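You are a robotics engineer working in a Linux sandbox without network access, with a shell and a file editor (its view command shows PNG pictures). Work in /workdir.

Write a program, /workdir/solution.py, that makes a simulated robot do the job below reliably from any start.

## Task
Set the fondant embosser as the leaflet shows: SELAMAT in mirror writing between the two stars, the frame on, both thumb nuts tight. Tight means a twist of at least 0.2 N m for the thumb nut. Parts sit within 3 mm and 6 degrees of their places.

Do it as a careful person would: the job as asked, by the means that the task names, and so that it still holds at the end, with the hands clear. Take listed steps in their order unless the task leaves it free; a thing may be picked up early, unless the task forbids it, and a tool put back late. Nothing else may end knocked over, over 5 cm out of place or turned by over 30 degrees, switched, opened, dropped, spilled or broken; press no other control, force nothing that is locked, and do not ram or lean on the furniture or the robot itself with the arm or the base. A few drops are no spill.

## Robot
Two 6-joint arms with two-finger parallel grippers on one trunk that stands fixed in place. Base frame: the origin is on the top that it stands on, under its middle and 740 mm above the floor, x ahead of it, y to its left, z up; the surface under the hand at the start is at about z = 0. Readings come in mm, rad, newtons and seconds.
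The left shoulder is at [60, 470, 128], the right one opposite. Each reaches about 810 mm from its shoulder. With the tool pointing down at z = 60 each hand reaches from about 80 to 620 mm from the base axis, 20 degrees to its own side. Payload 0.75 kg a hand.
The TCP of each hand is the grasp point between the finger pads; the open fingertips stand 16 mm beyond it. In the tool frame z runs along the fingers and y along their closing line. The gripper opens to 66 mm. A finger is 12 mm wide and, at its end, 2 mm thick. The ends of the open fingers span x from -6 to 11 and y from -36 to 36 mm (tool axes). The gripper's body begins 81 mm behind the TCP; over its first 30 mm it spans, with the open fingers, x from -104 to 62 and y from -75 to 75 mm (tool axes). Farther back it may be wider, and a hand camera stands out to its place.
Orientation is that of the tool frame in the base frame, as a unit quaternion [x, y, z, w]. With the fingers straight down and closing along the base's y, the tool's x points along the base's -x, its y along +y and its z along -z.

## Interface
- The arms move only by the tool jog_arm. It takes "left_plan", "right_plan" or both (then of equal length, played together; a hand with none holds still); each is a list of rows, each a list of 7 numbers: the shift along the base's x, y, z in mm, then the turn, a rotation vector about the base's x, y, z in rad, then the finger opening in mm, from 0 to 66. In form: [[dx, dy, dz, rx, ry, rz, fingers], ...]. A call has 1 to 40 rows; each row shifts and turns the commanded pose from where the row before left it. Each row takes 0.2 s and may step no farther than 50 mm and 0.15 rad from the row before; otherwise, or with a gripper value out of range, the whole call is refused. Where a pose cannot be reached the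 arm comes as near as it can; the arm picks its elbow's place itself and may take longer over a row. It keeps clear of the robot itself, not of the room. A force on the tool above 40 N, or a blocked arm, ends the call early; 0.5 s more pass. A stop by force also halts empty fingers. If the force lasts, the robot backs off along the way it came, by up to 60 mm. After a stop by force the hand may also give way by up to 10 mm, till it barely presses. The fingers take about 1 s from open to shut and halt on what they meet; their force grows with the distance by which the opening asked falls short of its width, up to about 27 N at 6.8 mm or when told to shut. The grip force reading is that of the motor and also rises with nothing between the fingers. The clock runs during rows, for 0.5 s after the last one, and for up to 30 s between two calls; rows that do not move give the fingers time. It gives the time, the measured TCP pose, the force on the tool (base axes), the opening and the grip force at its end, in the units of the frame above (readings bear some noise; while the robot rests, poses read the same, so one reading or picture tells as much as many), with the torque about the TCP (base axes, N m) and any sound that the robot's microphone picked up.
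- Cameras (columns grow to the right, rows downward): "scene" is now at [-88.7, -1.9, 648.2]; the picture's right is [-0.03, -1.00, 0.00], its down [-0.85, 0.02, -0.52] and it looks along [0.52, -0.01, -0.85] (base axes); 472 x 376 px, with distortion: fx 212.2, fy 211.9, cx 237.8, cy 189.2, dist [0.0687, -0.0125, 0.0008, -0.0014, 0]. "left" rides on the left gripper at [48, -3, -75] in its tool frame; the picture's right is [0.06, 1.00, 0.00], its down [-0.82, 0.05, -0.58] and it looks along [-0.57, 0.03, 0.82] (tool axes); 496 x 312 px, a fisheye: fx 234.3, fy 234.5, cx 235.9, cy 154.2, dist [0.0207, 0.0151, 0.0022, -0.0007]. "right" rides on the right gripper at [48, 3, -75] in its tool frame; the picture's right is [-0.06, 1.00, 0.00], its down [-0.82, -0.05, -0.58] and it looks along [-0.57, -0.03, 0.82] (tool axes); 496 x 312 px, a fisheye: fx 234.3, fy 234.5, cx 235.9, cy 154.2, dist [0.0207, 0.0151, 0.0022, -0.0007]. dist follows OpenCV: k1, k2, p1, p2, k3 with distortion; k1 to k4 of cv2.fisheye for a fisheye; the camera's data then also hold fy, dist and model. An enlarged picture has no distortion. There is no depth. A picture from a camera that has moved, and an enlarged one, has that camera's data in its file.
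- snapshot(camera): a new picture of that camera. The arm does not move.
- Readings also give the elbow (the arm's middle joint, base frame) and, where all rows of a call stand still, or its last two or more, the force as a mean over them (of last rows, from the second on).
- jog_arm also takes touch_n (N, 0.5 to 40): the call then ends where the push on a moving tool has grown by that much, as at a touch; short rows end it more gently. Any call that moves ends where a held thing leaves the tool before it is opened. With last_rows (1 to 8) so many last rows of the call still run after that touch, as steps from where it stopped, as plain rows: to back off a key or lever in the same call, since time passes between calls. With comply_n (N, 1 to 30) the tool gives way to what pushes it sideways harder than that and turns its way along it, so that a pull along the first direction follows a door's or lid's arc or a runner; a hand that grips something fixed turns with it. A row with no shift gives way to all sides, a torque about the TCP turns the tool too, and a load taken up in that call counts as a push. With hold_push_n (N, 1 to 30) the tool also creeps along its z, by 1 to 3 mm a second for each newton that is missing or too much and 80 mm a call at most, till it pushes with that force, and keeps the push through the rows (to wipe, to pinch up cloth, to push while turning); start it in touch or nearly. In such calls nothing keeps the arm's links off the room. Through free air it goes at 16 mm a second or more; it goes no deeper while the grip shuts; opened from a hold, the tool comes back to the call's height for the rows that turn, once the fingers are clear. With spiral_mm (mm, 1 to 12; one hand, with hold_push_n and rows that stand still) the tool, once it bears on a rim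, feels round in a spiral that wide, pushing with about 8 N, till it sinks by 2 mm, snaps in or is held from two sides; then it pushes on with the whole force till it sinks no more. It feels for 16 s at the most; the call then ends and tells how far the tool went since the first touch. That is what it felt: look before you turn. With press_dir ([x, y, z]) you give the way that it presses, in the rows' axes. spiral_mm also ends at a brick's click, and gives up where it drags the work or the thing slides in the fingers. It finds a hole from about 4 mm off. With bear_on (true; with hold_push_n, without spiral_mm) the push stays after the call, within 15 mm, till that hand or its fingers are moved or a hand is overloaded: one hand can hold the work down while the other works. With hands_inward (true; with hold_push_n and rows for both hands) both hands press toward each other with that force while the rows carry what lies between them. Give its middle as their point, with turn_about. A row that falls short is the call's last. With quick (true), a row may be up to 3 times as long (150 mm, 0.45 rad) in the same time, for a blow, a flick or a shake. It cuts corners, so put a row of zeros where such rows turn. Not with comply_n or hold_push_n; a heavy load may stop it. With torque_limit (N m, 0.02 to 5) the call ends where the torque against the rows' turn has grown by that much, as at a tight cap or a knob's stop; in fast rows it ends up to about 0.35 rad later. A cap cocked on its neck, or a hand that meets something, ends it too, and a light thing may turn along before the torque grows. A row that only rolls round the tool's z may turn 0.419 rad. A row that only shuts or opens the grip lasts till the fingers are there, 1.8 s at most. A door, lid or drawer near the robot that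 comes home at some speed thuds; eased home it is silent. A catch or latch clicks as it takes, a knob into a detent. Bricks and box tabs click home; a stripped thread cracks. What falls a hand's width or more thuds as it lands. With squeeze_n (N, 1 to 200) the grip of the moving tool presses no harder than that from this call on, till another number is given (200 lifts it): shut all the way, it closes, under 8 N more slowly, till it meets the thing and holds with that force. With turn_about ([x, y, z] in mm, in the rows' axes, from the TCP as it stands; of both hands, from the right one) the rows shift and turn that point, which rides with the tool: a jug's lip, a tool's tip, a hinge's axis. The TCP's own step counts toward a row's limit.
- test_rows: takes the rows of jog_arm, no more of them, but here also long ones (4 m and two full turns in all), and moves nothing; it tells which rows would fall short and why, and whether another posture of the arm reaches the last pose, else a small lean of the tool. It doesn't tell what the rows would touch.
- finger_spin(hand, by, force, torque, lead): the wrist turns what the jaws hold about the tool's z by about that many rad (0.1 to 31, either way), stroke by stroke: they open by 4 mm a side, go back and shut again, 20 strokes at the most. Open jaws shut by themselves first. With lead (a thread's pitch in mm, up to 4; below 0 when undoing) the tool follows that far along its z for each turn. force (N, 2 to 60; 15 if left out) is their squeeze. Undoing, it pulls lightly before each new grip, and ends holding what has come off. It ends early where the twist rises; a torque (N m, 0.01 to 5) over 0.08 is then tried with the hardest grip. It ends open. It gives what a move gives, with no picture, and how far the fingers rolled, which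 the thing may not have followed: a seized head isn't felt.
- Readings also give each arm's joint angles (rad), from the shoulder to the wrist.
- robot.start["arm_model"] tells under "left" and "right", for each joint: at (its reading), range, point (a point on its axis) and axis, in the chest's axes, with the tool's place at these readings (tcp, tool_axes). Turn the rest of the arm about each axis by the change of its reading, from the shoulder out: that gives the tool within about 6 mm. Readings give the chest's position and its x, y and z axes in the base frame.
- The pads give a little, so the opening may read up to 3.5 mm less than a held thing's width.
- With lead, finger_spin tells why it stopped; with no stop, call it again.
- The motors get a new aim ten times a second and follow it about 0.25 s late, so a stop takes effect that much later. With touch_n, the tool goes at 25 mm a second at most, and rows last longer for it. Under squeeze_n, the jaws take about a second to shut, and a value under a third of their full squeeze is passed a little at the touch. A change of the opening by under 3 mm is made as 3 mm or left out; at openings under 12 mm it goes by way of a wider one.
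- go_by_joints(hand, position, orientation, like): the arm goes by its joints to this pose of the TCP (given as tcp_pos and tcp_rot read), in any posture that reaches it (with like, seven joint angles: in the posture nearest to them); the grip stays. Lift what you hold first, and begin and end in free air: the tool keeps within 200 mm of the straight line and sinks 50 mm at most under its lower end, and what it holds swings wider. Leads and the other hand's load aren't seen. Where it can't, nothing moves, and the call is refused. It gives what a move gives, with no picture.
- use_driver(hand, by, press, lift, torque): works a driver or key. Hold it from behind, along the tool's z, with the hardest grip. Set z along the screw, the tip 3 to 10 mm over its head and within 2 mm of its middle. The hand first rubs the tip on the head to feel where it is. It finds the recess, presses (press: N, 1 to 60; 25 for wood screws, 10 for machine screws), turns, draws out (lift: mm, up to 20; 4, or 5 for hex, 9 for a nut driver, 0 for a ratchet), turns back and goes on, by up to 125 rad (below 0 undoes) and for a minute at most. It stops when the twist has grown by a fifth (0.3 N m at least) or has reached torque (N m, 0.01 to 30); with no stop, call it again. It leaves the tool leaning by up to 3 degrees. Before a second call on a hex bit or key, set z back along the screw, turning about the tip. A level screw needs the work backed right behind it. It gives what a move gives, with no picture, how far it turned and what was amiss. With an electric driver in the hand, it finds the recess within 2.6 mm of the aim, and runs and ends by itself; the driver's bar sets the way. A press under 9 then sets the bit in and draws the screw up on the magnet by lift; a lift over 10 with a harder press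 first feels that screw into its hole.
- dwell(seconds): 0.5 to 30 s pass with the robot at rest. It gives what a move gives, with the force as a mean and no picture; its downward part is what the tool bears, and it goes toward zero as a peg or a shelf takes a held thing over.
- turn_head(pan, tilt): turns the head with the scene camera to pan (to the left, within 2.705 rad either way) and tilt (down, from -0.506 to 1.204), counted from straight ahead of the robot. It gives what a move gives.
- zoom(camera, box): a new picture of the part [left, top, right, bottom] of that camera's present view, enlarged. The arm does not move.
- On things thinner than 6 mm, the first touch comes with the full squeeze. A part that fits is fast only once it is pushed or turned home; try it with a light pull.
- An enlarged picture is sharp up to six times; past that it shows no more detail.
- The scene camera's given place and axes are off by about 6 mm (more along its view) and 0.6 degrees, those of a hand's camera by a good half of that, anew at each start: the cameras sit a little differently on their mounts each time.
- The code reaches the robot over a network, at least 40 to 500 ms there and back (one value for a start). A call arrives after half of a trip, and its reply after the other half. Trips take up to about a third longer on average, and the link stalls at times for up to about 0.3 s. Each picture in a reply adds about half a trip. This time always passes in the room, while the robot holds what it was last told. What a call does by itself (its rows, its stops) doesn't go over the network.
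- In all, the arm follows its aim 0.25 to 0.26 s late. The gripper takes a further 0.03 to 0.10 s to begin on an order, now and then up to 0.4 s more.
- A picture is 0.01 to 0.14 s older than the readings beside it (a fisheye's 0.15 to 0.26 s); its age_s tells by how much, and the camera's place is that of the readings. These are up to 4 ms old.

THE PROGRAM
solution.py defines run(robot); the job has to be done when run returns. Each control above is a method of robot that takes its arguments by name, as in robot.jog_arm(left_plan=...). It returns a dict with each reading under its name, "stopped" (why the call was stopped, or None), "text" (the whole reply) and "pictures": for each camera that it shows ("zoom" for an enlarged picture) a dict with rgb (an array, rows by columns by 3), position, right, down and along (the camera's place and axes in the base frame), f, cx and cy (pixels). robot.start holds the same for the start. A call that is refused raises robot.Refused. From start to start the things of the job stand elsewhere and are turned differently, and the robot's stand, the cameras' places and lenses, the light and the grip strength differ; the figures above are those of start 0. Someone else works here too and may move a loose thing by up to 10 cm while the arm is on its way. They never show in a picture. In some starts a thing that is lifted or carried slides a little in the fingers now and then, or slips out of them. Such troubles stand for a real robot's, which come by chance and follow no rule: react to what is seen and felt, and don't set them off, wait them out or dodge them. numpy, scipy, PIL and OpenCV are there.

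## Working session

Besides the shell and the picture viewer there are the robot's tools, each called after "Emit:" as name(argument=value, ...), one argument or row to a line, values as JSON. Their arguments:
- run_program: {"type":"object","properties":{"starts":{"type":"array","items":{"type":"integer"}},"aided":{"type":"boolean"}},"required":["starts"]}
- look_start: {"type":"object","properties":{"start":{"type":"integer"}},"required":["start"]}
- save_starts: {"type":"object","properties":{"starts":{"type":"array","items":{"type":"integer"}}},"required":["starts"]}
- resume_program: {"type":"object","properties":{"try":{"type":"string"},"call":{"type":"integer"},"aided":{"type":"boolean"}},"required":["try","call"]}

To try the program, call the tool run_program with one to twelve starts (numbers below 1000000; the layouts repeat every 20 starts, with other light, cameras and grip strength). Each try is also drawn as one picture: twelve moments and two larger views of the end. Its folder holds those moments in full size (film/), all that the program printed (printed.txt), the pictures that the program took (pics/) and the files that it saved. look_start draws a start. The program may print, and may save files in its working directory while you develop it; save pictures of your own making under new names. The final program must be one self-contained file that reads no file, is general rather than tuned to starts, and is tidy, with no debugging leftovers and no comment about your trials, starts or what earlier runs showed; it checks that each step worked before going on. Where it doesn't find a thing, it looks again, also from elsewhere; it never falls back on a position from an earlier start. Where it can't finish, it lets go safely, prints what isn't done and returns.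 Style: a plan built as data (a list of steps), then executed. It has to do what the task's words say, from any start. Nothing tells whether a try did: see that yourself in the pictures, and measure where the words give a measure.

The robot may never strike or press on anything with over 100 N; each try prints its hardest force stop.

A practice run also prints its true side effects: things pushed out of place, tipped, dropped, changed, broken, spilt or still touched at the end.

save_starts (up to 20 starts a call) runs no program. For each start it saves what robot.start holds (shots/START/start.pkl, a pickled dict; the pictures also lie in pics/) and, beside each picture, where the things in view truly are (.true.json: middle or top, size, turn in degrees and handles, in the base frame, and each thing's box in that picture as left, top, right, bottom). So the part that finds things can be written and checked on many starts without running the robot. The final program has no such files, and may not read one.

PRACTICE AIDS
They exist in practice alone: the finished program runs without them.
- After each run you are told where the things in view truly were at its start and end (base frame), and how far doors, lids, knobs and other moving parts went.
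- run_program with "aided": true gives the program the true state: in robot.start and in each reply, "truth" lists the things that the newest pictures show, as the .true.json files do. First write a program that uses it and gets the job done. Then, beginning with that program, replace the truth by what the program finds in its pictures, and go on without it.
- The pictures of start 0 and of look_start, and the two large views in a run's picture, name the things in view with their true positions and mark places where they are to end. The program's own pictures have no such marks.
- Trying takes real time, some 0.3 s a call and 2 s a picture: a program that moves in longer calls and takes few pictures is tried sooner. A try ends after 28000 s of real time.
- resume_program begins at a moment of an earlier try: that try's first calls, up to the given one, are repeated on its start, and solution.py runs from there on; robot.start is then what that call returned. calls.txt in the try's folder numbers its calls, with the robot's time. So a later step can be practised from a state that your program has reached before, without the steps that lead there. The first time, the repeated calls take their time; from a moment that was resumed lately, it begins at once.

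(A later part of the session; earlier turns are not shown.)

```bash
cd /workdir && cat src/g_job.py
```

```text
# ---------------------------------------------------------------- the job

HANDS_FREE, FIRST_LOOK = ("free_hands", "both hands"), ("survey", "the parts")
PLAN = [
    HANDS_FREE,
    FIRST_LOOK,
    ("calibrate", "left"),
    ("calibrate", "right"),
    *[("seat", seat) for seat in TILE_SEATS],
    ("survey", "the row of tiles"),
    ("seat", FRAME_SEAT),
    *[(verb, seat) for seat in NUT_SEATS for verb in ("seat", "tighten")],
    ("survey", "the finished embosser"),
]
TRIES = 12
STROKE_END, TWIST_WANTED, TWIST_ENOUGH = 2.7, 0.35, 0.28


def name_of(step):
    return f"{step[0]} {getattr(step[1], 'name', step[1])}"


class Job:
    def __init__(self, robot):
        self.arms = {side: Arm(robot, side) for side in ("left", "right")}
        self.world = World()
        self.surveyor = Surveyor(robot, self.world)
        self.out, self.finished = list(self.arms.values()), set()
        self.load = self.grip = self.spare = None
        self.misses, self.twists = 0, collections.Counter()

    def open_steps(self):
        """A part counts as seated only for as long as it is seen to be."""
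        return [step for step in PLAN if (self.world.at_seat(step[1]) is None if step[0] == "seat"
                                          else name_of(step) not in self.finished)]

    def do(self, step):
        note("STEP", name_of(step), SPY[0].n, SPY[0].time)  # DBG
        try:
            getattr(self, step[0])(step[1])
            self.finished.add(name_of(step))
        except (Trouble, self.surveyor.robot.Refused) as trouble:
            print(f"{name_of(step)}: {trouble}")
            for arm in self.out:
                arm.mishaps.append(arm.tool_at(arm.aim))
            note("TROUBLE", trouble)  # DBG
            self.finished -= {name_of(HANDS_FREE), name_of(FIRST_LOOK)}

    # the steps of the plan

    def free_hands(self, _):
        """Sets down whatever is still held, and parks the arms."""
        for arm in self.out:
            if self.load is not None and arm.opening == 0 and arm.width > 12:
                self.set_aside(arm)
        self.load = None
        self.park()

    def survey(self, _):
        self.park()
        self.surveyor.survey()

    def calibrate(self, side):
        """Shows the hand's camera its own fingertips, and the bed from three sides."""
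        arm, way = self.arms[side], 1 if side == "left" else -1
        self.park(but=arm)
        arm.opening, found = 38.0, False
        for x, y, z, yaw in ((0, 120, 190, -way), (-60, 90, 140, 0), (0, 70, 110, way), (-20, 150, 120, -way)):
            arm.goto(self.world.bed @ flat(x, way * y, z, yaw * np.pi / 2) @ pose(DOWN))
            view = arm.look()
            if not found:
                found, view = arm.find_fingertips(view), None
            if found:
                self.see_bed(arm, view or arm.look())
        if not found:
            raise Trouble("the camera doesn't show the fingertips")

    def seat(self, seat):
        """Takes the part one leg nearer to its seat. A part that is in the way or can't be read is stood up first."""
        world = self.world
        thing, goal = world.next_part(seat), world.bed @ seat.pose
        if thing is None:
            return self.look_round(goal[:3, 3])
        if thing.doubt is not SURE and world.over_bed(*thing.pose[:2, 3]):
            return self.inspect(thing)
        if world.clamped(thing):
            raise Trouble("the part is clamped out of its place")
        leg = first_leg(world, self.arms.values(), thing, goal if thing.kind == seat.kind else None)
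        note("leg", thing.kind, leg.arm.side, leg.last, thing.pose[:3, 3], "tilt", np.degrees(tilt_of(thing.pose)), leg.end[:3, 3], "lean", np.degrees(np.arccos(-leg.grasp.pose[2, 2])), leg.grasp.width)  # DBG
        if not self.pick(leg.arm, thing, leg.grasp):
            return
        if not leg.last:
            return self.put_down(leg.arm, leg.end)
        self.insert(leg.arm, seat, inv(world.bed) @ leg.end)
        self.let_go(leg.arm)
        self.see_on_bed(leg.arm, thing, spread(1.5, 3, 0.02, 0.02))
        note("  SEATED", offset_from(goal, thing))  # DBG

    def tighten(self, seat):
        """Runs the nut down, pulls it tight by the twist that the wrist feels, and sees that it bears on the frame."""
        nut = self.world.at_seat(seat)
        arm = self.nearest_arm(nut)
        if norm(arm.tool[:3, 3] - nut.pose[:3, 3]) > 30 and not self.inspect(nut):
            raise Trouble("the nut is gone")
        if self.twists[seat.name] < TWIST_ENOUGH and any(self.run_down(arm, nut) for _ in range(12)):
            for _ in range(3):
                if self.twists[seat.name] < TWIST_WANTED:
                    self.twists[seat.name] = max(self.twists[seat.name], self.pull_tight(arm, nut))
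        if not self.inspect(nut) or offset_from(self.world.bed @ seat.pose, nut)[2] > 2.5:
            self.twists[seat.name] = 0
        note("  NUT END", offset_from(self.world.bed @ seat.pose, nut))  # DBG
        if self.twists[seat.name] < TWIST_ENOUGH:
            raise Trouble("the nut is not tight on the frame")

    # looking with a hand

    def look_round(self, near):
        """Seeks what is lacking with the hands' cameras, looking across the table, first near this place."""
        stands = [(arm, np.array([x, np.sign(arm.pivots[0][1]) * 190, 170]), way)
                  for arm in self.arms.values() for x in (240, 400) for way in (-1, 1)]
        before = len(self.world.things)
        for arm, at, way in sorted(stands, key=lambda stand: norm(stand[1] + 130 * stand[2] * Y - near)):
            self.park(but=arm)
            self.travel(arm, flat(*at, way * np.pi / 2) @ pose(DOWN), 66)
            view = arm.look().behind([], arm.fingers())
            record("handview", SPY[0].n, view.camera, cv2.imencode(".png", view.covered)[1], self.world.board, self.world.bed, self.world.leaflet, [(t.kind, t.pose) for t in self.world.things], SPY[0].truth)  # DBG
            self.surveyor.take_in_wood(view)
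            self.surveyor.search(view, 1.1)
            if len(self.world.things) > before:
                return
        raise Trouble("the part is nowhere to be seen")

    def first_sight(self, arm, thing):
        """Makes sure of a thing from above it. If it is gone, the scene camera and the hands seek it by turns."""
        at, view = thing.pose[:3, 3], self.look_at(arm, thing)
        try:
            self.see(arm, thing, thing.doubt + arm.doubt(at), view)
        except Trouble:
            self.world.things.remove(thing)
            self.misses += 1
            if self.misses % 2 or thing.kind == "frame":
                raise
            self.look_round(at)
            return False
        if thing.kind in TILES:
            reading, clear = view.behind([], arm.fingers()).read_glyph(thing.pose, SURE)
            note("  read", reading.kind, clear)  # DBG
            if clear and (reading.kind != thing.kind or norm(offset_from(reading.pose, thing)[3:]) > 1):
                self.world.rename(thing, reading.kind)
                thing.pose = reading.pose
                self.see(arm, thing, SURE, view)
        return True

    def inspect(self, thing):
        """Takes a close look at how a part lies on the bed; tells whether it is there."""
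        arm, at = self.nearest_arm(thing), thing.pose[:3, 3]
        self.park(but=arm)
        inward = -np.sign(arm.pivots[0][1]) * np.pi / 2
        self.travel(arm, flat(*at[:2], CLEAR_HEIGHT + 5, yaw_of(self.world.bed) + inward) @ pose(DOWN), 50)
        if not self.first_sight(arm, thing):
            return False
        self.see_on_bed(arm, thing, SURE)
        thing.doubt = SURE
        return True

    def see_bed(self, arm, view):
        """The bed's pose as this hand has it; the sight also mends what is known of the arm's fault."""
        bed, (shape, parts) = self.world.bed, self.world.bed_now()
        view = view.behind(self.world.blocks(*parts), arm.fingers())
        fit = view.fit(shape, bed, arm.doubt(bed[:3, 3]), 2 if arm.sights else 10)
        note("  bed", SPY[0].n, fit.share, step_between(arm.tool, bed @ inv(fit.pose) @ arm.tool))  # DBG
        if fit.share < (0.5 if len(arm.sights) > 3 else 0.6):
            raise Trouble("the bed is not where it was")
        seen = inv(arm.tool) @ fit.pose
        arm.learn(fit, bed)
        if len(arm.sights) > 3:
            self.world.move_bed(arm.tool @ seen)
        return arm.tool @ seen

    def look_at(self, arm, thing):
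        return arm.look(apply(thing.pose, corners(np.add(thing.shape.bounds, [[-20], [20]]))))

    def see(self, arm, thing, cov, view=None):
        """Mends the thing's pose from a picture of the hand's camera."""
        view = view or self.look_at(arm, thing)
        fit = view.behind(self.world.covers(thing), arm.fingers()).fit(thing.shape, thing.pose, cov)
        note("  see", thing.kind, SPY[0].n, fit.share, step_between(thing.pose, fit.pose))  # DBG
        if fit.share < 0.58:
            raise Trouble("the part is not where it was")
        thing.pose = fit.pose

    def see_on_bed(self, arm, thing, cov):
        """Measures the thing against the bed, both in one picture, and gives its pose as this hand has it."""
        view = arm.look()
        self.see(arm, thing, cov, view)
        from_hand = inv(arm.tool) @ thing.pose
        bed = self.see_bed(arm, view)
        thing.pose = self.world.bed @ inv(bed) @ arm.tool @ from_hand
        return arm.tool @ from_hand

    def see_load(self, arm):
        """Measures how the load sits in the fingers, and gives the picture."""
        view = arm.look()
        self.load.pose = arm.tool @ self.grip
        self.see(arm, self.load, spread(2.5, 2.5, 0.07, 0.02), view)
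        self.grip = inv(arm.tool) @ self.load.pose
        return view

    # moving

    def nearest_arm(self, thing):
        return min(self.arms.values(), key=lambda arm: norm(arm.pivots[0] - thing.pose[:3, 3]))

    def park(self, but=None):
        for arm in self.out:
            if arm is not but:
                self.travel(arm, flat(300, np.sign(arm.pivots[0][1]) * 390, 300) @ pose(DOWN), 66)
        self.out = [but] if but else []

    def travel(self, arm, end, opening=None):
        """Goes up, across and down to the pose. The fingers change only up there, and the hand turns only away from
        the leaflet and the trunk."""
        if arm.tool[2, 3] < CLEAR_HEIGHT - 10:
            arm.goto(moved(arm.tool, 20 * way_out(arm.tool)), aloft(arm.tool))
        if opening is not None:
            arm.opening = float(opening)
        high = [arm.tool, end if end[2, 3] >= CLEAR_HEIGHT else aloft(end)]
        farthest = 340 if self.load is not None and self.load.kind == "frame" else 420
        inner = [moved(T, (np.clip(T[0, 3], 200, farthest) - T[0, 3],)) for T in high]
        stops = high[:1]
        for T in (*inner, high[1], end):
            if T is end or norm(step_between(stops[-1], T)) > 3 and arm.joints_for(T) is not None:
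                stops.append(T)
        arm.goto(*stops[1:])

    def pick(self, arm, thing, grasp):
        """Looks at the thing from above and from close by, then grips it, unless it lies otherwise than planned."""
        self.park(but=arm)
        planned, kind, was_sure = thing.pose, thing.kind, thing.doubt is SURE
        self.travel(arm, aloft(planned @ grasp.pose), grasp.width + SPARE_OPENING)
        if not self.first_sight(arm, thing):
            return False
        thing.doubt, change = SURE, step_between(planned, thing.pose)
        if norm(change[3:]) > 0.15 or norm(change[:3]) > 7 and not was_sure or thing.kind != kind:
            return False
        tool = thing.pose @ grasp.pose
        arm.goto(moved(tool, 26 * way_out(tool)), stride=25)
        self.see(arm, thing, SURE)
        tool = thing.pose @ grasp.pose
        arm.settle(moved(tool, 22 * way_out(tool)), np.eye(4), (1.2, 3, 0.025, 0.025), tries=3)
        arm.goto(moved(tool, 1.5 * way_out(tool)), stride=10)
        arm.settle(tool, np.eye(4), (1.3, 1.0, 0.02, 0.03), tries=4)
        self.spare = arm.opening
        arm.grip(0)
        note("  width", arm.width)  # DBG
        if not -4.5 < arm.width - grasp.width < 2:
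            arm.grip(self.spare)
            raise Trouble("the fingers missed the part")
        self.load, self.grip, self.misses = thing, inv(arm.tool) @ thing.pose, 0
        self.grip[1, 3] = inv(grasp.pose)[1, 3]
        return True

    def let_go(self, arm):
        self.load.pose = arm.tool @ self.grip
        arm.grip(self.spare)
        self.load = None

    def put_down(self, arm, end):
        thing = self.load
        self.travel(arm, raised(end, 18) @ inv(self.grip))
        self.see_load(arm)
        arm.goto(raised(end, 4) @ inv(self.grip), stride=10)
        arm.settle(end, self.grip, (2.5, 1.5, 0.03, 0.06), above=3, tries=3)
        arm.lower((arm.tool @ self.grip)[2, 3] - end[2, 3] + 2)
        self.let_go(arm)
        thing.pose = self.world.fallen(thing)
        arm.goto(moved(arm.tool, 20 * way_out(arm.tool)), aloft(arm.tool), stride=25)
        self.see(arm, thing, spread(3, 1.5, 0.01, 0.05))

    def set_aside(self, arm):
        """Lowers the load onto a free place, as it hangs, and lets go."""
        spot = self.world.free_spots(self.load, [arm])[-1]
        T = arm.tool @ self.grip
        T = moved(T, spot - (T[0, 3], T[1, 3], apply(T, corners(self.load.shape.bounds))[:, 2].min()))
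        self.travel(arm, raised(T, 10) @ inv(self.grip))
        arm.lower(12)
        self.let_go(arm)

    def insert(self, arm, seat, place):
        """Lines the load up with its seat, both seen in one picture, and lowers it lightly till it is home."""
        foot = corners(self.load.shape.bounds)[::2]
        self.travel(arm, raised(self.world.bed @ place, seat.rim + seat.hover) @ inv(self.grip))
        for _ in range(14):
            goal = self.see_bed(arm, self.see_load(arm)) @ place
            held = arm.tool @ self.grip
            height, highest = held[2, 3] - goal[2, 3], apply(inv(goal) @ held, foot)[:, 2].max()
            note("  OFF", step_between(goal, held), highest)  # DBG
            if height < seat.home:
                return
            if height > seat.rim + 10:
                arm.goto(raised(goal, seat.rim + 5) @ inv(self.grip), stride=10)
            elif highest > seat.rim - 0.5:
                if height < seat.rim + 2:
                    arm.lower(height - seat.rim - 4)
                arm.settle(raised(goal, seat.rim), self.grip, seat.slack, above=4, tries=6)
                arm.lower((arm.tool @ self.grip)[2, 3] - goal[2, 3] - seat.rim + 5)
            elif highest > max(14, height + 4):
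                arm.goto(raised(goal, 19) @ inv(self.grip), stride=5, free=False)
            elif height > 12:
                arm.wiggle_to(raised(goal, 8) @ inv(self.grip))
            elif height > 5:
                arm.goto(raised(goal, -1) @ inv(self.grip), stride=5, free=False)
            else:
                arm.lower(height + 2)
        raise Trouble("the part doesn't go home")

    # turning a nut

    def take_nut(self, arm, nut, angle, aside):
        """Rolls the open hand to this angle, and shuts it on the nut with the wrist's axis so far aside of it."""
        arm.opening = 39.0
        arm.relax()
        arm.roll(angle)
        self.see(arm, nut, spread(2, 2, 0.01, 0.001), arm.look())
        grasp = pose(DOWN, (aside, 0, NUT_TOP + 1))
        tool = flat(*nut.pose[:3, 3], yaw_of(arm.tool @ inv(grasp))) @ grasp
        note("  NUT", nut.pose[:3, 3], step_between(arm.tool, tool))  # DBG
        if norm(arm.tool[:3, 3] - tool[:3, 3]) > 8:
            arm.goto(raised(tool, 2), stride=10)
        arm.settle(tool, np.eye(4), (0.8, 1.2, 0.025, 0.05), tries=5)
        arm.grip(0)

    def run_down(self, arm, nut):
        """One stroke, as far as the wrist goes; tells whether the nut came to a stop."""
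        self.take_nut(arm, nut, -STROKE_END, 0)
        arm.lower(1)
        stopped = arm.roll(STROKE_END, 40, torque_limit=0.15)
        arm.grip(39)
        return stopped

    def pull_tight(self, arm, nut):
        """A short turn with the middle of the pads, which grips best; gives the twist that it reached."""
        self.take_nut(arm, nut, np.clip(arm.rolled - 0.15, -STROKE_END, STROKE_END - 0.4), 3.3)
        twist = arm.twist_home(TWIST_WANTED)
        arm.grip(39)
        return twist


def run(robot):
    job, tries = Job(robot), collections.Counter()
    while steps := job.open_steps():
        tries[name_of(steps[0])] += 1
        if tries[name_of(steps[0])] > (3 * TRIES if steps[0] in PLAN[:2] else TRIES) or SPY[0].n > MAXCALLS:
            job.do(HANDS_FREE)
            print("Not done:", "; ".join(name_of(step) for step in job.open_steps()))
            return
        job.do(steps[0])
    print("The embosser is set.")
```

```bash
cd /workdir && cat src/d_arm.py src/z_debug.py
```

```text
# ---------------------------------------------------------------- an arm with soft joints and untrue readings

JOINTS = [0, 1, 3, 4, 5, 6]
SHOULDER, ELBOW, WRIST, ROLL = 1, 2, 4, 5
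PLAY = np.array([2.3, 0, 5, 1.1, 2.3, 2.2]) / 1000
SCATTER = np.array([1.5, 2.5, 3.5, 1.8, 2.5, 2.2]) / 1000
SAG = np.r_[0, 0, -7, 0, 0, 0, 4.6e-5, 2.5e-5, 4.5e-5, np.zeros(6)]
SAG_COV = np.diag(np.square(np.r_[2, 2, 5, 0.02, 0.02, 0.01, 5e-6, 5e-6, 5e-6, SCATTER]))
FAULT_COV = np.diag(np.square([6, 6, 2] + [0.04] * 6 + [1.5] * 3 + [0.007] * 3))
WOBBLE = spread(0.7, 0.7, 0.005, 0.005)
WIDE_BOX = [106, 50, 366, 230]


class Trouble(Exception):
    """A step did not go as planned."""


class Arm:
    """Moves one hand and keeps track of where it truly is.

    Each joint comes to rest short of its aim, so the aim is given a lead. The lead is learnt on the way; it is made
    of an offset of the commanded pose, the sag of shoulder and elbow, friction, and a rest that changes with posture.
    The readings are off by a fault: a shift of the base, an offset of each joint, a shift and turn of the tool.
    The fault is learnt from sights of the bed.
    """

    def __init__(self, robot, side):
        start = robot.start
        model = start["arm_model"][side]
        chest = pose(np.array(start["chest axes"]).T, start["chest position"])
        self.robot, self.side, self.lens = robot, side, start["pictures"][side]
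        self.zero, self.limits = np.array(model["at"])[JOINTS], np.array(model["range"])[JOINTS]
        self.pivots = apply(chest, model["point"])[JOINTS]
        self.axes = unit(np.array(model["axis"])[JOINTS] @ chest[:3, :3].T)
        self.end = chest @ pose(Rotation.from_matrix(np.array(model["tool_axes"]).T).as_matrix(), model["tcp"])
        self.handed = np.sign(self.axes[ROLL] @ self.end[:3, 2])
        self.fault, self.fault_cov, self.sights, self.mount = np.zeros(15), FAULT_COV, [], np.eye(4)
        self.read(start)
        self.aim, self.sag, self.sag_cov, self.opening = self.q, SAG, SAG_COV, 66.0
        self.eye, self.mishaps = inv(self.model(self.q)[0]) @ camera_pose(self.lens), []

    # kinematics

    def model(self, q):
        """The tool's pose at these joint angles, and its step for a turn of each joint."""
        R, at, axes, pivots = np.eye(3), np.zeros(3), [], []
        for axis, pivot, angle in zip(self.axes, self.pivots, q - self.zero):
            axes.append(R @ axis)
            pivots.append(R @ pivot + at)
            R = R @ turn(axis * angle)
            at = pivots[-1] - R @ pivot
        T = pose(R, at) @ self.end
        return T, np.hstack([np.cross(axes, T[:3, 3] - pivots), axes]).T

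    def solve(self, T, q):
        for _ in range(25):
            here, moves = self.model(q)
            change = np.linalg.lstsq(moves, step_between(here, T), rcond=None)[0]
            q = q + change / max(1, np.abs(change).max() / 0.5)
            if np.abs(change).max() < 1e-5:
                return q
        return None

    def tool_at(self, q):
        T = self.model(q + self.fault[3:9])[0] @ pose(turn(self.fault[12:]), self.fault[9:12])
        return moved(T, self.fault[:3])

    @property
    def tool(self):
        return self.tool_at(self.q)

    def joints_for(self, T, near=None):
        """The joint readings at which the tool truly has this pose, or None if it is out of reach."""
        T = moved(T, -self.fault[:3]) @ inv(pose(turn(self.fault[12:]), self.fault[9:12]))
        if near is None:
            out, now = T[:3, 3] - 200 * T[:3, 2] - self.pivots[0], self.pivots[4] - self.pivots[0]
            near = np.array([self.zero[0] + self.axes[0, 2] * wrap(np.arctan2(*out[1::-1]) - np.arctan2(*now[1::-1])),
                             0.2, 1.25, 0, 1.7, 0])
            near[5] = yaw_of(inv(self.model(near)[0]) @ T)
        q = self.solve(T, near)
        if q is None:
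            return None
        q = wrap(q - self.fault[3:9])
        if self.leeway(q) < -0.04 or q[ELBOW] < 0.25 or q[WRIST] < 0.15:
            return None
        return np.clip(q, *(self.limits + (0.04, -0.04)).T)

    def leeway(self, q):
        return min((q - self.limits[:, 0]).min(), (self.limits[:, 1] - q).min())

    def foot_gap(self, q, points):
        """How far these points of the hand keep from the arm's own foot and column."""
        points = apply(self.model(q)[0], points)
        return np.min(np.linalg.norm((points - self.pivots[0])[:, :2], axis=1) - np.where(points[:, 2] < 80, 128, 42))

    # learning the fault

    def fault_moves(self, q):
        T, moves = self.model(q + self.fault[3:9])
        return np.hstack([np.eye(6)[:, :3], moves, np.kron(np.eye(2), T[:3, :3])])

    def doubt(self, point):
        """How far a thing at this point may seem to be off, seen from the hand."""
        moves = self.fault_moves(self.q)
        return carried(2 * (moves @ self.fault_cov @ moves.T + WOBBLE), point - self.tool[:3, 3])

    def learn(self, fit, true_pose):
        lever = self.tool[:3, 3] - fit.pose[:3, 3]
        seen_from = true_pose @ inv(fit.pose) @ self.tool
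        self.sights = [s for s in self.sights if np.abs(s[0] - self.q).max() > 0.06]
        self.sights.append((self.q, seen_from, np.linalg.inv(carried(fit.cov, lever) + WOBBLE)))
        for _ in range(3):
            known = np.linalg.inv(FAULT_COV)
            pull = -known @ self.fault
            for q, tool, weight in self.sights:
                moves = self.fault_moves(q)
                known = known + moves.T @ weight @ moves
                pull = pull + moves.T @ weight @ step_between(self.tool_at(q), tool)
            self.fault_cov = np.linalg.inv(known)
            self.fault = self.fault + self.fault_cov @ pull

    # looking

    def look(self, points=None):
        """An enlarged picture of the points, or else of all round the fingertips."""
        box = WIDE_BOX
        if points is not None:
            box = zoom_box(self.lens, apply(inv(self.tool @ self.mount @ self.eye), points), 110)
        picture = self.robot.zoom(camera=self.side, box=box)["pictures"]["zoom"]
        return View(picture, self.tool @ self.mount @ inv(self.model(self.q)[0]) @ camera_pose(picture))

    def fingers(self):
        return [apply(self.tool, finger) for finger in finger_points(self.width + 1.5, (-1, 16, 40, 70))]

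    def find_fingertips(self, view):
        """Tells from the fingertips in the picture how the camera sits on the hand."""
        fit = view.fit(fingertip_shape(self.width), self.tool, spread(3, 3.5, 0.004, 0.005))
        note("tips", self.side, fit.share, step_between(self.tool, fit.pose))  # DBG
        if fit.share > 0.7:
            self.mount = inv(fit.pose) @ self.tool @ self.mount
        return fit.share > 0.7

    # moving

    def read(self, reply):
        q = np.array(reply[f"{self.side}_joint angles"])[JOINTS]
        T, moves = self.model(q)
        self.q = q + np.linalg.pinv(moves[:3]) @ (reply[f"{self.side}_tcp_pos"] - T[:3, 3])
        self.width, self.twist = reply[f"{self.side}_gripper_width"], -T[:3, 2] @ reply[f"{self.side}_wrist_torque"]

    def order(self, control, **arguments):
        """Calls a control that moves the hand. After a stop the aim is no longer where it was sent."""
        reply = getattr(self.robot, control)(**arguments)
        self.read(reply)
        if reply["stopped"] or control != "jog_arm":
            self.aim, self.sag, self.sag_cov = self.q, np.r_[np.zeros(6), self.sag[6:]], SAG_COV
        return reply

    def send(self, aims, rest=2):
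        rows, last = [], self.model(self.aim)[0]
        for T in (self.model(q)[0] for q in aims):
            step, last = step_between(last, T), T
            parts = 1 + int(max(norm(step[:3]) / 48, norm(step[3:]) / 0.145))
            rows += [[*(step / parts).tolist(), self.opening]] * parts
        rows += [[0.0] * 6 + [self.opening]] * rest
        self.aim = aims[-1] if len(aims) else self.aim
        for first in range(0, len(rows), 40):
            reply = self.order("jog_arm", **{f"{self.side}_plan": rows[first:first + 40]})
            if reply["stopped"]:
                raise Trouble(f"the {self.side} arm stopped: {reply['stopped']}")

    def lead_terms(self, q, way):
        """How each unknown adds to the lead of joints that have come to q this way (1 or -1 for each)."""
        T, moves = self.model(q)
        lever = moves[2] - 100 * np.cross(moves[3:].T, T[:3, 2])[:, 2]
        offset = np.linalg.pinv(moves)
        return np.c_[offset[:, :3], offset[:, 3:] @ T[:3, :3], np.diag(lever)[:, 1:3],
                     np.diag(way * np.abs(lever))[:, SHOULDER], np.eye(6)]

    def follow(self, path, free=True):
        """Takes the joints along the path. In free air, where they come to rest tells more about their lead."""
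        kept = np.r_[np.ones(9), np.full(6, np.exp(-0.1 - norm(path[-1] - self.q) / 0.5))]
        self.sag, self.sag_cov = kept * self.sag, np.outer(kept, kept) * self.sag_cov + (1 - kept ** 2) * SAG_COV
        before = self.q  # DBG
        mark, lead, way, aims = self.q, self.aim - self.q, np.zeros(6), []
        for q in path:
            going = np.abs(q - mark) > 0.0003
            way, mark = np.where(going, np.sign(q - mark), way), np.where(going, q, mark)
            aims.append(q + np.where(way != 0, self.lead_terms(q, way) @ self.sag + way * PLAY, lead))
        if len(aims) == 1:
            aims = [self.aim + part * (aims[0] - self.aim) for part in (0.55, 0.85, 1)]
        self.send(aims)
        record("move", self.side, before, path[-1], way, self.aim, self.q, self.sag, len(path), free)  # DBG
        if free and norm(step_between(self.tool, self.tool_at(path[-1])) * (1, 1, 1, 150, 150, 150)) > 25:
            raise Trouble(f"the {self.side} arm fell short of its place")
        if free:
            terms = self.lead_terms(path[-1], way)[way != 0]
            doubt = terms @ self.sag_cov @ terms.T + np.diag(SCATTER[way != 0] ** 2)
            gain = self.sag_cov @ terms.T @ np.linalg.inv(doubt)
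            self.sag = self.sag + gain @ (path[-1] - self.q)[way != 0]
            self.sag_cov = self.sag_cov - gain @ terms @ self.sag_cov

    def line(self, start, T, stride):
        """Joint angles that take the tool from the start angles to the pose, or near it, in a straight line."""
        near = start if np.abs(step_between(self.tool_at(start), T)[3:]).max() < 0.5 else None
        for _ in range(12):
            goal = self.joints_for(T, near)
            if goal is not None:
                break
            T = moved(T, 4 * unit((self.pivots[0] - T[:3, 3]) * (1, 1, 0)))
        else:
            raise Trouble(f"the {self.side} arm can't reach its place")
        origin = self.tool_at(start)[:3, 3]
        count = 1 + int(1.5 * max(norm(T[:3, 3] - origin) / stride, np.abs(goal - start).max() / 0.16))
        path = []
        for t in (0.5 - 0.5 * np.cos(np.pi * (k + 1) / count) for k in range(count)):
            blend = start + t * (goal - start)
            q = self.joints_for(pose(self.tool_at(blend)[:3, :3], origin + t * (T[:3, 3] - origin)), blend)
            path.append(blend if q is None else q)
        return path

    def goto(self, *poses, stride=40, free=True):
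        path = [self.q]
        for T in poses:
            path += self.line(path[-1], T, stride)
        self.follow(path[1:], free)

    def settle(self, goal, part, slack, above=0.0, tries=7):
        """Nudges the part (a pose in the tool's axes) to where the shoulder alone would lower it onto the goal.

        A joint that moves lands a little off, so only those are moved that gain more than they scatter.
        The slack is what is good enough: sideways, in height, in tilt and in yaw.
        """
        weights = 1 / np.array(slack)[[0, 0, 1, 2, 2, 3]]
        for _ in range(tries):
            here = self.tool @ part
            moves = self.model(self.q + self.fault[3:9])[1]
            moves[:3] += np.cross(moves[3:].T, here[:3, 3] - self.tool[:3, 3]).T
            miss, options = step_between(here, goal), []
            for chosen in itertools.product((0, 1), repeat=5):
                used = np.insert(chosen, SHOULDER, 1).astype(bool)
                A = weights[:, None] * moves * used
                change = np.linalg.lstsq(A, weights * miss, rcond=None)[0] * used
                left = norm(weights * miss - A @ change)
                options.append((left ** 2 + 0.5 * np.sum(np.delete(A * SCATTER, SHOULDER, 1) ** 2), left, change))
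            change = np.zeros(6) if options[0][1] < 1 else min(options[1:], key=lambda option: option[0])[2]
            change[SHOULDER] = 0
            rise = miss[2] + above - moves[2] @ change
            if abs(rise) > slack[1]:
                change[SHOULDER] = rise / moves[2, SHOULDER]
            if not change.any():
                break
            self.follow([self.q + change])
        note("  settle", _, options[0][1], step_between(self.tool @ part, goal))  # DBG

    def lower(self, depth):
        """Lowers the tool with the shoulder alone; what it meets on the way is pressed only lightly."""
        change = np.eye(6)[SHOULDER] * -depth / self.model(self.q)[1][2, SHOULDER]
        count = 3 + int(abs(depth) / 3)
        self.follow([self.q + change * (k + 1) / count for k in range(count)], free=False)

    def wiggle_to(self, T, radius=1.4):
        """Goes slowly to the pose in small circles, so that the load doesn't stay caught on an edge."""
        path = np.array(self.line(self.q, T, 0.6))
        levers = np.linalg.norm(self.model(self.q)[1][:2, [0, WRIST]], axis=0)
        angles = np.arange(len(path) - 3)[:, None] - (0, np.pi / 2)
        path[:-3, [0, WRIST]] += radius * np.sin(angles) / levers
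        self.follow(path, free=False)

    def relax(self):
        """Takes friction's part out of the shoulder's lead, so that the arm won't creep while the wrist rolls."""
        aim = self.aim.copy()
        aim[SHOULDER] = self.q[SHOULDER] + self.lead_terms(self.q, np.zeros(6))[SHOULDER] @ self.sag
        self.send([aim], rest=0)

    @property
    def rolled(self):
        """The angle that the wrist is sent to, counted the way that a nut in the fingers tightens."""
        return self.handed * self.aim[ROLL]

    def roll(self, angle, rows=14, rest=0, **limits):
        """Rolls the wrist alone to this angle, and tells whether a rising twist stopped it."""
        axis, change = self.model(self.aim)[0][:3, 2], angle - self.rolled
        self.aim = self.aim + self.handed * change * np.eye(6)[ROLL]
        plan = [[0.0, 0.0, 0.0, *(axis * change / rows).tolist(), self.opening]] * rows
        plan += [[0.0] * 6 + [self.opening]] * rest
        reply = self.order("jog_arm", **{f"{self.side}_plan": plan}, **limits)
        note("  roll", self.rolled, self.tool[:3, 3], self.width, reply[f"{self.side}_finger_force"], self.twist, [(t["centre"], t["yaw"]) for t in reply.get("truth", []) if "nut" in t["name"] and norm(t["centre"] - self.tool[:3, 3]) < 50])  # DBG
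        if reply["stopped"] and "torque" not in reply["stopped"]:
            raise Trouble(f"the {self.side} arm stopped: {reply['stopped']}")
        return bool(reply["stopped"])

    def twist_home(self, wanted):
        """Rolls on in small steps till the twist has grown to what is wanted or the fingers slip; gives the twist."""
        twist, peak, stalls, width = 0, 0, 0, self.width
        for _ in range(14):
            self.roll(self.rolled + 0.04, 2, rest=4)
            steady, twist = (twist + self.twist) / 2, self.twist
            peak, stalls = max(peak, steady), stalls + 1 if peak > max(steady, 0.7 * wanted) else 0
            if peak > wanted or stalls > 2 or self.width < width - 0.9:
                break
        return peak

    def grip(self, opening):
        self.opening = float(opening)
        self.send([], rest=3)
import pickle, time
np.set_printoptions(precision=2, suppress=True, linewidth=170)
REC, NOTES = [], open("notes.txt", "w")
def note(*a):
    _print(*[np.round(x, 2) if isinstance(x, float) else np.r_[x[:3], np.degrees(x[3:])] if isinstance(x, np.ndarray) and x.shape == (6,) else x for x in a], file=NOTES, flush=True)
def record(*a):
    REC.append(copy.deepcopy(a))
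def dump():
    pickle.dump(REC, open("rec.pkl", "wb"))
class Spy:
    def __init__(s, r): s.r = r; s.start = r.start; s.Refused = r.Refused; s.n = 0; s.pics = 0; s.truth = s.first_truth = r.start.get("truth"); s.time = 0
    def patch(s):
        s.start = dict(s.start); s.start["pictures"] = dict(s.start.get("pictures") or {})
        for c in ("left", "right", "scene"):
            if c not in s.start["pictures"]: s.start["pictures"][c] = s.snapshot(camera=c)["pictures"][c]
        if STATIC: s.first_truth = STATIC
    def __getattr__(s, name):
        def call(**kw):
            r = getattr(s.r, name)(**kw); s.n += 1; s.time = r.get("time", s.time)
            if r.get("pictures"): s.pics += 1
            if r.get("truth"): s.truth = r["truth"]
            if r.get("stopped"): note("STOPPED", s.n, name, r["stopped"])
            if name not in ("jog_arm", "zoom", "test_rows"): note("CALL", s.n, name, kw, r["text"][:600].split("time")[0])
            record("call", s.n, name, kw, {k: v for k, v in r.items() if k != "pictures"})
            return r
        return call
_fit = View.fit
def _spied(self, shape, expected, cov, tries=4):
    f = _fit(self, shape, expected, cov, tries)
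    name = next((k for k, v in SHAPES.items() if v is shape), "other")
    record("fit", SPY[0].n, name, self.camera, cv2.imencode(".png", self.covered)[1], expected, cov, tuple(f), self.blocks)
    return f
View.fit = _spied
SPY = []
MAXCALLS = 900
_run = run
def run(robot):
    SPY.append(Spy(robot)); t = time.process_time(); SPY[0].patch()
    try:
        _run(SPY[0])
    finally:
        dump(); print("calls", SPY[0].n, "pictures", SPY[0].pics, "cpu", round(time.process_time() - t))
_print, _said = print, set()
def print(*a):
    line = " ".join(map(str, a))[:150]
    if line not in _said: _print(line)
    _said.add(line)
```

```bash
cd /workdir && cat src/e_world.py src/a_geom.py
```

```text
# ---------------------------------------------------------------- what stands where

BOARD = ((-150, -420, 0), (150, 420, BOARD_TOP))
FRAME_REST = ((66, -124, BOARD_TOP), (134, 124, BOARD_TOP + 10))
RESTS = [((66, y - 5, BOARD_TOP), (134, y + 5, BOARD_TOP + 10)) for y in (-118, 118)]
LEAFLET = ((0, -218, 0), (100, 218, 285))
TABLE = ((-2000, -2000, -50), (2000, 2000, 0))
TRUNK = [((-90, -30, 0), (30, 30, 700)), ((-60, -60, 0), (60, 60, 12))]

SURE = spread(1.5, 1.5, 0.015, 0.02)

# A seat's pose is in the bed's axes. Above it lie the rim on which a part lands if it misses, the height from which
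# it is lined up, and the height at which it may be let go. The slack is how well it has to be lined up.
Seat = collections.namedtuple("Seat", "name kind pose rim hover home slack")
TILE_SEATS = [Seat(f"the {glyph} in pocket {k + 1}", glyph, flat(0, (4 - k) * PITCH, POCKET_FLOOR),
                   PLATE_TOP - POCKET_FLOOR, 27, 1.8, (0.4, 1.5, 0.02, 0.01)) for k, glyph in enumerate(ROW)]
FRAME_SEAT = Seat("the frame", "frame", flat(0, 0, FRAME_LEVEL), STUD_TOP - FRAME_LEVEL, 14, 4,
                  (0.5, 1.5, 0.008, 0.003))
NUT_SEATS = [Seat(f"the {side} thumb nut", "nut", flat(0, y, NUT_LEVEL), STUD_TOP - NUT_LEVEL, 14, 12,
                  (0.5, 1.5, 0.015, 0.1)) for side, y in (("left", STUD_Y), ("right", -STUD_Y))]
SEATS = [*TILE_SEATS, FRAME_SEAT, *NUT_SEATS]


class Thing:
    """A tile (its kind is its glyph, or "?" while that can't be read), the frame or a nut."""

    def __init__(self, kind, T, doubt=SURE):
        self.kind, self.pose, self.doubt = kind, T, doubt

    @property
    def shape(self):
        return SHAPES[self.kind]

    @property
    def blocks(self):
        return [(self.pose, box) for box in (self.shape.boxes if self.kind == "frame" else [self.shape.bounds])]


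def twins(kind):
    """The turns that leave a part looking the same."""
    count = 12 if kind == "nut" else 2 if kind in ("S", "*", "?", "frame") else 1
    return [flat(0, 0, 0, 2 * np.pi * k / count) for k in range(count)]


def offset_from(goal, thing):
    """The step from the goal to the thing, leaving out turns that make no difference."""
    step = min((step_between(goal @ twin, thing.pose) for twin in twins(thing.kind)), key=lambda s: norm(s[3:]))
    return step * (1, 1, 1, 1, 1, thing.kind != "nut")


class World:
    def __init__(self):
        self.bed = self.board = self.leaflet = None
        self.things = []

    def level(self, x, y):
        """The height of what lies under this place."""
        return BOARD_TOP * (box_gap(apply(inv(self.board), (x, y, 1)), BOARD) < 0) + PLATE_TOP * self.over_bed(x, y)

    def over_bed(self, x, y, margin=0):
        return box_gap(apply(inv(self.bed), (x, y, BOARD_TOP + 1)), SHAPES["bed"].bounds) < margin

    def lacking(self):
        """How many parts of each kind are yet to be found; a tile that can't be read stands for any."""
        lack = collections.Counter(seat.kind for seat in SEATS)
        lack.subtract(thing.kind for thing in self.things)
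        lack["?"] += sum(lack[glyph] for glyph in GLYPHS)
        return lack

    def rename(self, thing, glyph):
        """If that makes one too many of the glyph, another tile was misread from afar."""
        thing.kind = glyph
        for other in self.things:
            if other is not thing and other.kind == glyph and other.doubt is not SURE and self.lacking()[glyph] < 0:
                other.kind = "?"

    def at_seat(self, seat):
        """The part that sits in the seat, if it is the right one. A nut may be anywhere on its stud."""
        for thing in (thing for thing in self.things if thing.kind == seat.kind and thing.doubt is SURE):
            off = offset_from(self.bed @ seat.pose, thing)
            if norm(off[:2]) < 2.5 and off[2] < (10 if seat.kind == "nut" else 2.2) and norm(off[3:]) < 0.09:
                return thing
        return None

    def seated(self):
        return [thing for thing in map(self.at_seat, SEATS) if thing is not None]

    def move_bed(self, T):
        """The bed lies loose; what sits on it goes with it."""
        bed = flat(*T[:2, 3], BOARD_TOP, yaw_of(T))
        for thing in self.seated():
            thing.pose = bed @ inv(self.bed) @ thing.pose
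        self.bed = bed

    def bed_now(self):
        """The bed's shape with as much of the assembly as is on it, and the parts that this shape includes."""
        tiles, frame = [self.at_seat(seat) for seat in TILE_SEATS], self.at_seat(FRAME_SEAT)
        if not all(tiles):
            return SHAPES["bed"], []
        return (SHAPES["clamped bed"], tiles + [frame]) if frame else (SHAPES["set bed"], tiles)

    def next_part(self, seat):
        """The part to be dealt with next for this seat: one astray on the bed, one that fits, or one yet unread."""
        seated, goal = self.seated(), self.bed @ seat.pose
        loose = sorted((t for t in self.things if t not in seated),
                       key=lambda t: (t.kind != "frame", norm(t.pose[:3, 3] - goal[:3, 3])))
        astray = [t for t in loose if self.over_bed(*t.pose[:2, 3], 5)]
        return next(iter(astray + [t for t in loose if t.kind == seat.kind] + [t for t in loose if t.kind == "?"]), None)

    def clamped(self, thing):
        """Whether a part that comes later in the assembly holds this one down."""
        later = {"nut": [], "frame": NUT_SEATS}.get(thing.kind, [FRAME_SEAT])
        return any(map(self.at_seat, later)) and self.over_bed(*thing.pose[:2, 3]) and thing.pose[2, 3] < 38

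    def fallen(self, thing):
        """The pose of a thing that has fallen back onto its lowest face."""
        T = thing.pose
        axis = np.abs(T[2, :3]).argmax()
        up = T[:3, axis] * np.sign(T[2, axis])
        T = moved(T, np.r_[0, 0, 0, np.cross(up, Z)])
        return raised(T, self.level(*T[:2, 3]) - apply(T, corners(thing.shape.bounds))[:, 2].min())

    def resting(self, shape, T, eye):
        """The pose shifted along the line of sight from the eye, to the farthest place where there is room for it."""
        shifts = np.arange(-40, 70, 0.5)[:, None] * unit(eye - T[:3, 3])
        points = apply(T, shape.edges[::2, :3]) + shifts[:, None]
        gaps = np.min([box_gap(apply(inv(place), points), box).min(1) for place, box in self.obstacles()], 0)
        return moved(T, shifts[np.argmax(gaps > -2)] + 2.2 * unit(eye - T[:3, 3]))

    def covers(self, thing):
        """What may hide a part of the thing."""
        return self.blocks(thing) + [(self.bed, box) for box in SHAPES["bed"].boxes[1:]]

    def blocks(self, *but):
        return [block for thing in self.things if thing not in but for block in thing.blocks]

    def obstacles(self, but=None):
        studs = [((-4, y - 4, 0), (4, y + 4, STUD_TOP)) for y in (-STUD_Y, STUD_Y)]
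        fixed = [(np.eye(4), box) for box in [TABLE, *TRUNK]] + [(self.board, box) for box in [BOARD, *RESTS]]
        fixed += [(self.bed, box) for box in [SHAPES["bed"].bounds, *studs]]
        return fixed + [(self.leaflet, LEAFLET)] * (self.leaflet is not None) + self.blocks(but)

    def free_spots(self, but, arms):
        """Level places with room round them: two that all the arms reach well, and one near each arm."""
        if but.kind == "frame":
            return [apply(self.board, np.mean(FRAME_REST, 0)) + 5 * Z]
        grid = np.array([(x, y, self.level(x, y) + 6) for x in range(120, 440, 10) for y in range(-300, 301, 10)])
        blocks = [(np.eye(4), TRUNK[1]), (self.board, FRAME_REST), (self.bed, SHAPES["bed"].bounds), *self.blocks(but)]
        room = np.min([box_gap(apply(inv(T), grid), box) for T, box in blocks], 0)
        rim = np.abs(apply(inv(self.board), grid)[:, :2]) - BOARD[1][:2]
        comfort = np.minimum(np.minimum(room, np.abs(rim.max(1)) + 6), 42) - 8 * (grid[:, 2] < BOARD_TOP)
        reach = [np.linalg.norm(grid[:, :2] - arm.pivots[0][:2], axis=1) for arm in arms]
        strains = [np.maximum(np.max(reach, 0) - 500, 0) / 4] * 2 + [np.abs(r - 380) / 10 for r in reach]
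        spots = []
        for strain in strains:
            best = np.argmax(comfort - strain)
            if comfort[best] > 20:
                spots.append(grid[best] - 6 * Z)
            comfort[np.linalg.norm(grid - grid[best], axis=1) < 35] = 0
        return spots


# ---------------------------------------------------------------- how to hold a part, and by which way to bring it

Grasp = collections.namedtuple("Grasp", "pose width cost")
Leg = collections.namedtuple("Leg", "arm grasp end last")

DOWN = np.diag([-1.0, 1, -1])
HAND = np.array(list(itertools.product((-104, -50, 0, 62), (-75, -38, 0, 38, 75), (-81, -111, -150))), float)
SPARE_OPENING, CLEAR_HEIGHT = 12, 90


def grasps_of(kind):
    """Each grasp leans about the closing line; its pose is the tool's in the part's axes. A tile is held by the ends
    of its body, by the ends of its foot, or by its sides."""
    def grasp(yaw, lean, height, beyond, aside, width, cost):
        hand = pose(turn(yaw * Z) @ turn(np.radians(lean) * Y) @ DOWN, height * Z)
        return Grasp(hand @ pose(at=(-aside, 0, beyond - 16)), width, cost)

    ends = (np.pi / 2, -np.pi / 2)
    if kind == "frame":
        return [grasp(yaw, lean, 4.5, 2.7, 3.5, 52, abs(lean) / 8) for yaw in ends for lean in range(-18, 19, 6)]
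    above, below = ([s * lean for lean in leans for s in (-1, 1)] for leans in ((25, 40, 50, 65), (90, 115, 140, 165)))
    if kind == "nut":
        return ([grasp(k * np.pi / 6, 0, 14, 6.5, 0, 27, 0) for k in range(12)]
                + [grasp(k * np.pi / 2, lean, 14, 5, 3, 27, 1) for k in range(4) for lean in above + below])
    return ([grasp(yaw, lean, 14, 6, 2.5, 26, abs(lean) / 8) for yaw in ends for lean in (0, -10, 10)]
            + [grasp(yaw, lean, 15, 4.5, 3, 26, 1) for yaw in ends for lean in above]
            + [grasp(yaw, lean, 17, 4, 3, 26, 1.5) for yaw in ends for lean in (-90, 90)]
            + [grasp(yaw, lean, 3, 4.5, 3, 34, 1.5) for yaw in ends for lean in below]
            + [grasp(yaw, lean, 12, 4.5, 3, 20, 3) for yaw in (0, np.pi) for lean in (0, *above, *below)])


def gap_to(obstacles, points):
    return min(box_gap(apply(inv(T), points), box).min() for T, box in obstacles)


def aloft(tool):
    """The pose straight above, at which the hand and its load clear all that lies on the table."""
    return raised(tool, max(25, CLEAR_HEIGHT - tool[2, 3], 75 - apply(tool, HAND)[:, 2].min()))


def way_out(tool):
    """The steepest direction in which the open fingers leave what lies between them."""
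    return unit(Z - tool[2, 1] * tool[:3, 1])


def strain_of(arm, grasp, T, obstacles):
    """How awkward it is to hold a part in this pose, the more so if that went wrong before; None if the arm can't."""
    tool = T @ grasp.pose
    tilt = np.arccos(np.clip(-tool[2, 2], -1, 1))
    if tilt > 0.9 or norm((tool[:3, 3] - 200 * tool[:3, 2] - arm.pivots[0])[:2]) > 620:
        return None
    hand = gap_to(obstacles, apply(tool, HAND))
    q = arm.joints_for(tool) if hand > 10 else None
    above = None if q is None else arm.joints_for(aloft(tool), q)
    if above is None:
        return None
    elbow, wrist = np.minimum(q, above)[[ELBOW, WRIST]]
    if elbow < 0.55 or wrist < 0.35 or min(arm.leeway(q), arm.leeway(above)) < 0.15:
        return None
    fingers = np.vstack(finger_points(grasp.width) + finger_points(grasp.width + SPARE_OPENING))
    gap = gap_to(obstacles, np.vstack([apply(tool, fingers) + out * way_out(tool) for out in (0, 10, 20)]))
    foot = arm.foot_gap(q, np.vstack([HAND, fingers]))
    if gap < -0.5 or foot < -12:
        return None
    mishaps = sum(norm(step_between(tool, other) / (30, 30, 150, 0.2, 0.2, 0.2)) < 1 for other in arm.mishaps)
    return (2 * tilt + max(0, 3 - gap) + max(0, 35 - hand) / 8 + 8 * max(0, 0.85 - elbow) + 4 * max(0, 0.6 - wrist)
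            + 3 * max(0, abs(q[ROLL]) - 2.5) + max(0, 10 - foot) / 2 + 3 * mishaps)


def rests_of(kind, spots):
    """The poses in which a part may be put down on the way: upright or, but for the frame, on one of its sides."""
    if kind == "frame":
        return [flat(*spot, yaw) for spot in spots for yaw in (0, np.pi)]
    half_width = SHAPES[kind].bounds[1][1]
    stances = [np.eye(4)] + [pose(turn(s * np.pi / 2 * X), (0, 12 * s, half_width)) for s in (-1, 1)]
    return [flat(*spot, k * np.pi / 4) @ stance for stance in stances for spot in spots for k in range(8)]


def tipped(rest, grasp, kind, angle):
    """The rest pose tipped about the closing line, onto an edge from which the part falls back by itself."""
    T = moved(rest, np.r_[0, 0, 0, angle * (rest @ grasp.pose)[:3, 1]])
    bounds = corners(SHAPES[kind].bounds)
    return raised(T, apply(rest, bounds)[:, 2].min() - apply(T, bounds)[:, 2].min())


def first_leg(world, arms, thing, goal):
    """The first leg of the easiest way that takes the thing to the goal, or with no goal, to stand upright."""
    obstacles, grasps = world.obstacles(thing), grasps_of(thing.kind)
    holds = [(arm, k) for arm in arms for k in range(len(grasps))]
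    rests = rests_of(thing.kind, world.free_spots(thing, arms))

    def swing(end):
        return norm(step_between(thing.pose, end)[3:]) * (10 if thing.kind == "frame" else 0.1)

    def blindness(grasp, end):
        """The hand's camera should look toward the bed's middle, so that much of the bed shows."""
        inward = (world.bed - end)[:2, 3]
        return (norm(inward) + inward @ (end @ grasp.pose)[:2, 0]) / 92

    def strains(T):
        found = {(arm, k): strain_of(arm, grasps[k], T, obstacles) for arm, k in holds}
        return {hold: strain + grasps[hold[1]].cost for hold, strain in found.items() if strain is not None}

    @functools.cache
    def putting(hold, index):
        arm, grasp, rest = hold[0], grasps[hold[1]], rests[index]
        upright = rest[2, 2] > 0.9 and grasp.width == 26
        angles = (0, -0.2, 0.2, -0.36, 0.36) if upright and grasp.pose[2, 2] > -0.9 else (0,)
        ends = [(tipped(rest, grasp, thing.kind, angle), 4 * abs(angle)) for angle in angles]
        found = [(strain_of(arm, grasp, end, obstacles), extra + swing(end), end) for end, extra in ends]
        return min(((s + extra, end) for s, extra, end in found if s is not None), key=lambda f: f[0], default=None)

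    taking = functools.cache(lambda index: strains(rests[index]))
    finishes = []
    for end in [] if goal is None else [goal @ twin for twin in twins(thing.kind)]:
        finishes += [(hold, strain + swing(end) + blindness(grasps[hold[1]], end), end)
                     for hold, strain in strains(end).items() if grasps[hold[1]].pose[2, 2] < -0.95 and grasps[hold[1]].width > 20]
    reached, ways = {hold: (strain, None) for hold, strain in strains(thing.pose).items()}, []
    for _ in range(4):
        ways += [(reached[hold][0] + strain, reached[hold][1] or Leg(hold[0], grasps[hold[1]], end, True))
                 for hold, strain, end in finishes if hold in reached]
        if ways:
            return min(ways, key=lambda way: way[0])[1]
        further = dict(reached)
        for index, rest in enumerate(rests):
            puts = [(hold, cost, leg, putting(hold, index)) for hold, (cost, leg) in reached.items()]
            puts = [(cost + put[0] + 10, leg or Leg(hold[0], grasps[hold[1]], put[1], False))
                    for hold, cost, leg, put in puts if put]
            if puts:
                cost, leg = min(puts, key=lambda put: put[0])
                if goal is None and rest[2, 2] > 0.9:
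                    ways.append((cost, leg))
                for hold, strain in taking(index).items():
                    if hold not in further or cost + strain < further[hold][0]:
                        further[hold] = cost + strain, leg
        reached = further
    raise Trouble("no hand can bring the part")
"""Sets the fondant embosser: nine tiles in the leaflet's order, the clamp frame, both thumb nuts.

Lengths are in mm and angles in rad. A pose is a 4 x 4 matrix.
"""
import collections
import copy
import functools
import itertools

import cv2
import numpy as np
from scipy.spatial.transform import Rotation

X, Y, Z = np.eye(3)


# ---------------------------------------------------------------- geometry

def turn(vector):
    return cv2.Rodrigues(np.array(vector, float))[0]


def turn_of(matrix):
    return Rotation.from_matrix(matrix[:3, :3]).as_rotvec()


def pose(axes=None, at=(0, 0, 0)):
    T = np.eye(4)
    if axes is not None:
        T[:3, :3] = axes
    T[:3, 3] = at
    return T


def flat(x, y, z, yaw=0.0):
    return pose(turn(yaw * Z), (x, y, z))


def inv(T):
    return pose(T[:3, :3].T, -T[:3, :3].T @ T[:3, 3])


def apply(T, points):
    return np.asarray(points, float) @ T[:3, :3].T + T[:3, 3]


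def moved(T, step):
    """The pose shifted by step[:3] and turned about its own origin by step[3:], in the outer axes."""
    step = np.r_[step, np.zeros(6 - len(step))]
    return pose(turn(step[3:]) @ T[:3, :3], T[:3, 3] + step[:3])


def raised(T, height):
    return moved(T, (0, 0, height))


def step_between(A, B):
    return np.r_[B[:3, 3] - A[:3, 3], turn_of(B[:3, :3] @ A[:3, :3].T)]


def norm(v):
    return float(np.linalg.norm(v))


def unit(v):
    return np.asarray(v, float) / np.linalg.norm(v, axis=-1, keepdims=True)


def wrap(angle):
    return (angle + np.pi) % (2 * np.pi) - np.pi


def yaw_of(T):
    return float(np.arctan2(T[1, 0] - T[0, 1], T[0, 0] + T[1, 1]))


def tilt_of(T):
    return float(np.arccos(np.clip(T[2, 2], -1, 1)))


def corners(box):
    return np.array(list(itertools.product(*zip(*box))), float)


def spread(shift, rise, tilt, yaw):
    """The covariance of a step, from how far a pose may be off sideways, up, in tilt and in yaw."""
    return np.diag(np.square([shift, shift, rise, tilt, tilt, yaw]))


def carried(cov, lever):
    """The covariance of a step, taken over to a point that lies by the lever from the first."""
    A = np.eye(6)
    A[:3, 3:] = np.cross(np.eye(3), lever).T
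    return A @ cov @ A.T


def box_gap(points, box):
    """How far each point lies outside the box (low corner, high corner); below 0 inside it."""
    out = np.maximum(np.subtract(box[0], points), np.subtract(points, box[1]))
    return np.linalg.norm(np.maximum(out, 0), axis=-1) + np.minimum(out.max(-1), 0)


def ray_hits_box(eye, points, box, margin=0.2):
    """Which of the points the box hides from the eye."""
    ray = points - eye
    ray = np.where(np.abs(ray) < 1e-9, 1e-9, ray)
    a, b = (np.add(box[0], margin) - eye) / ray, (np.subtract(box[1], margin) - eye) / ray
    enter, leave = np.minimum(a, b).max(1), np.maximum(a, b).min(1)
    return (enter < leave) & (enter < 1) & (leave > 0)
```

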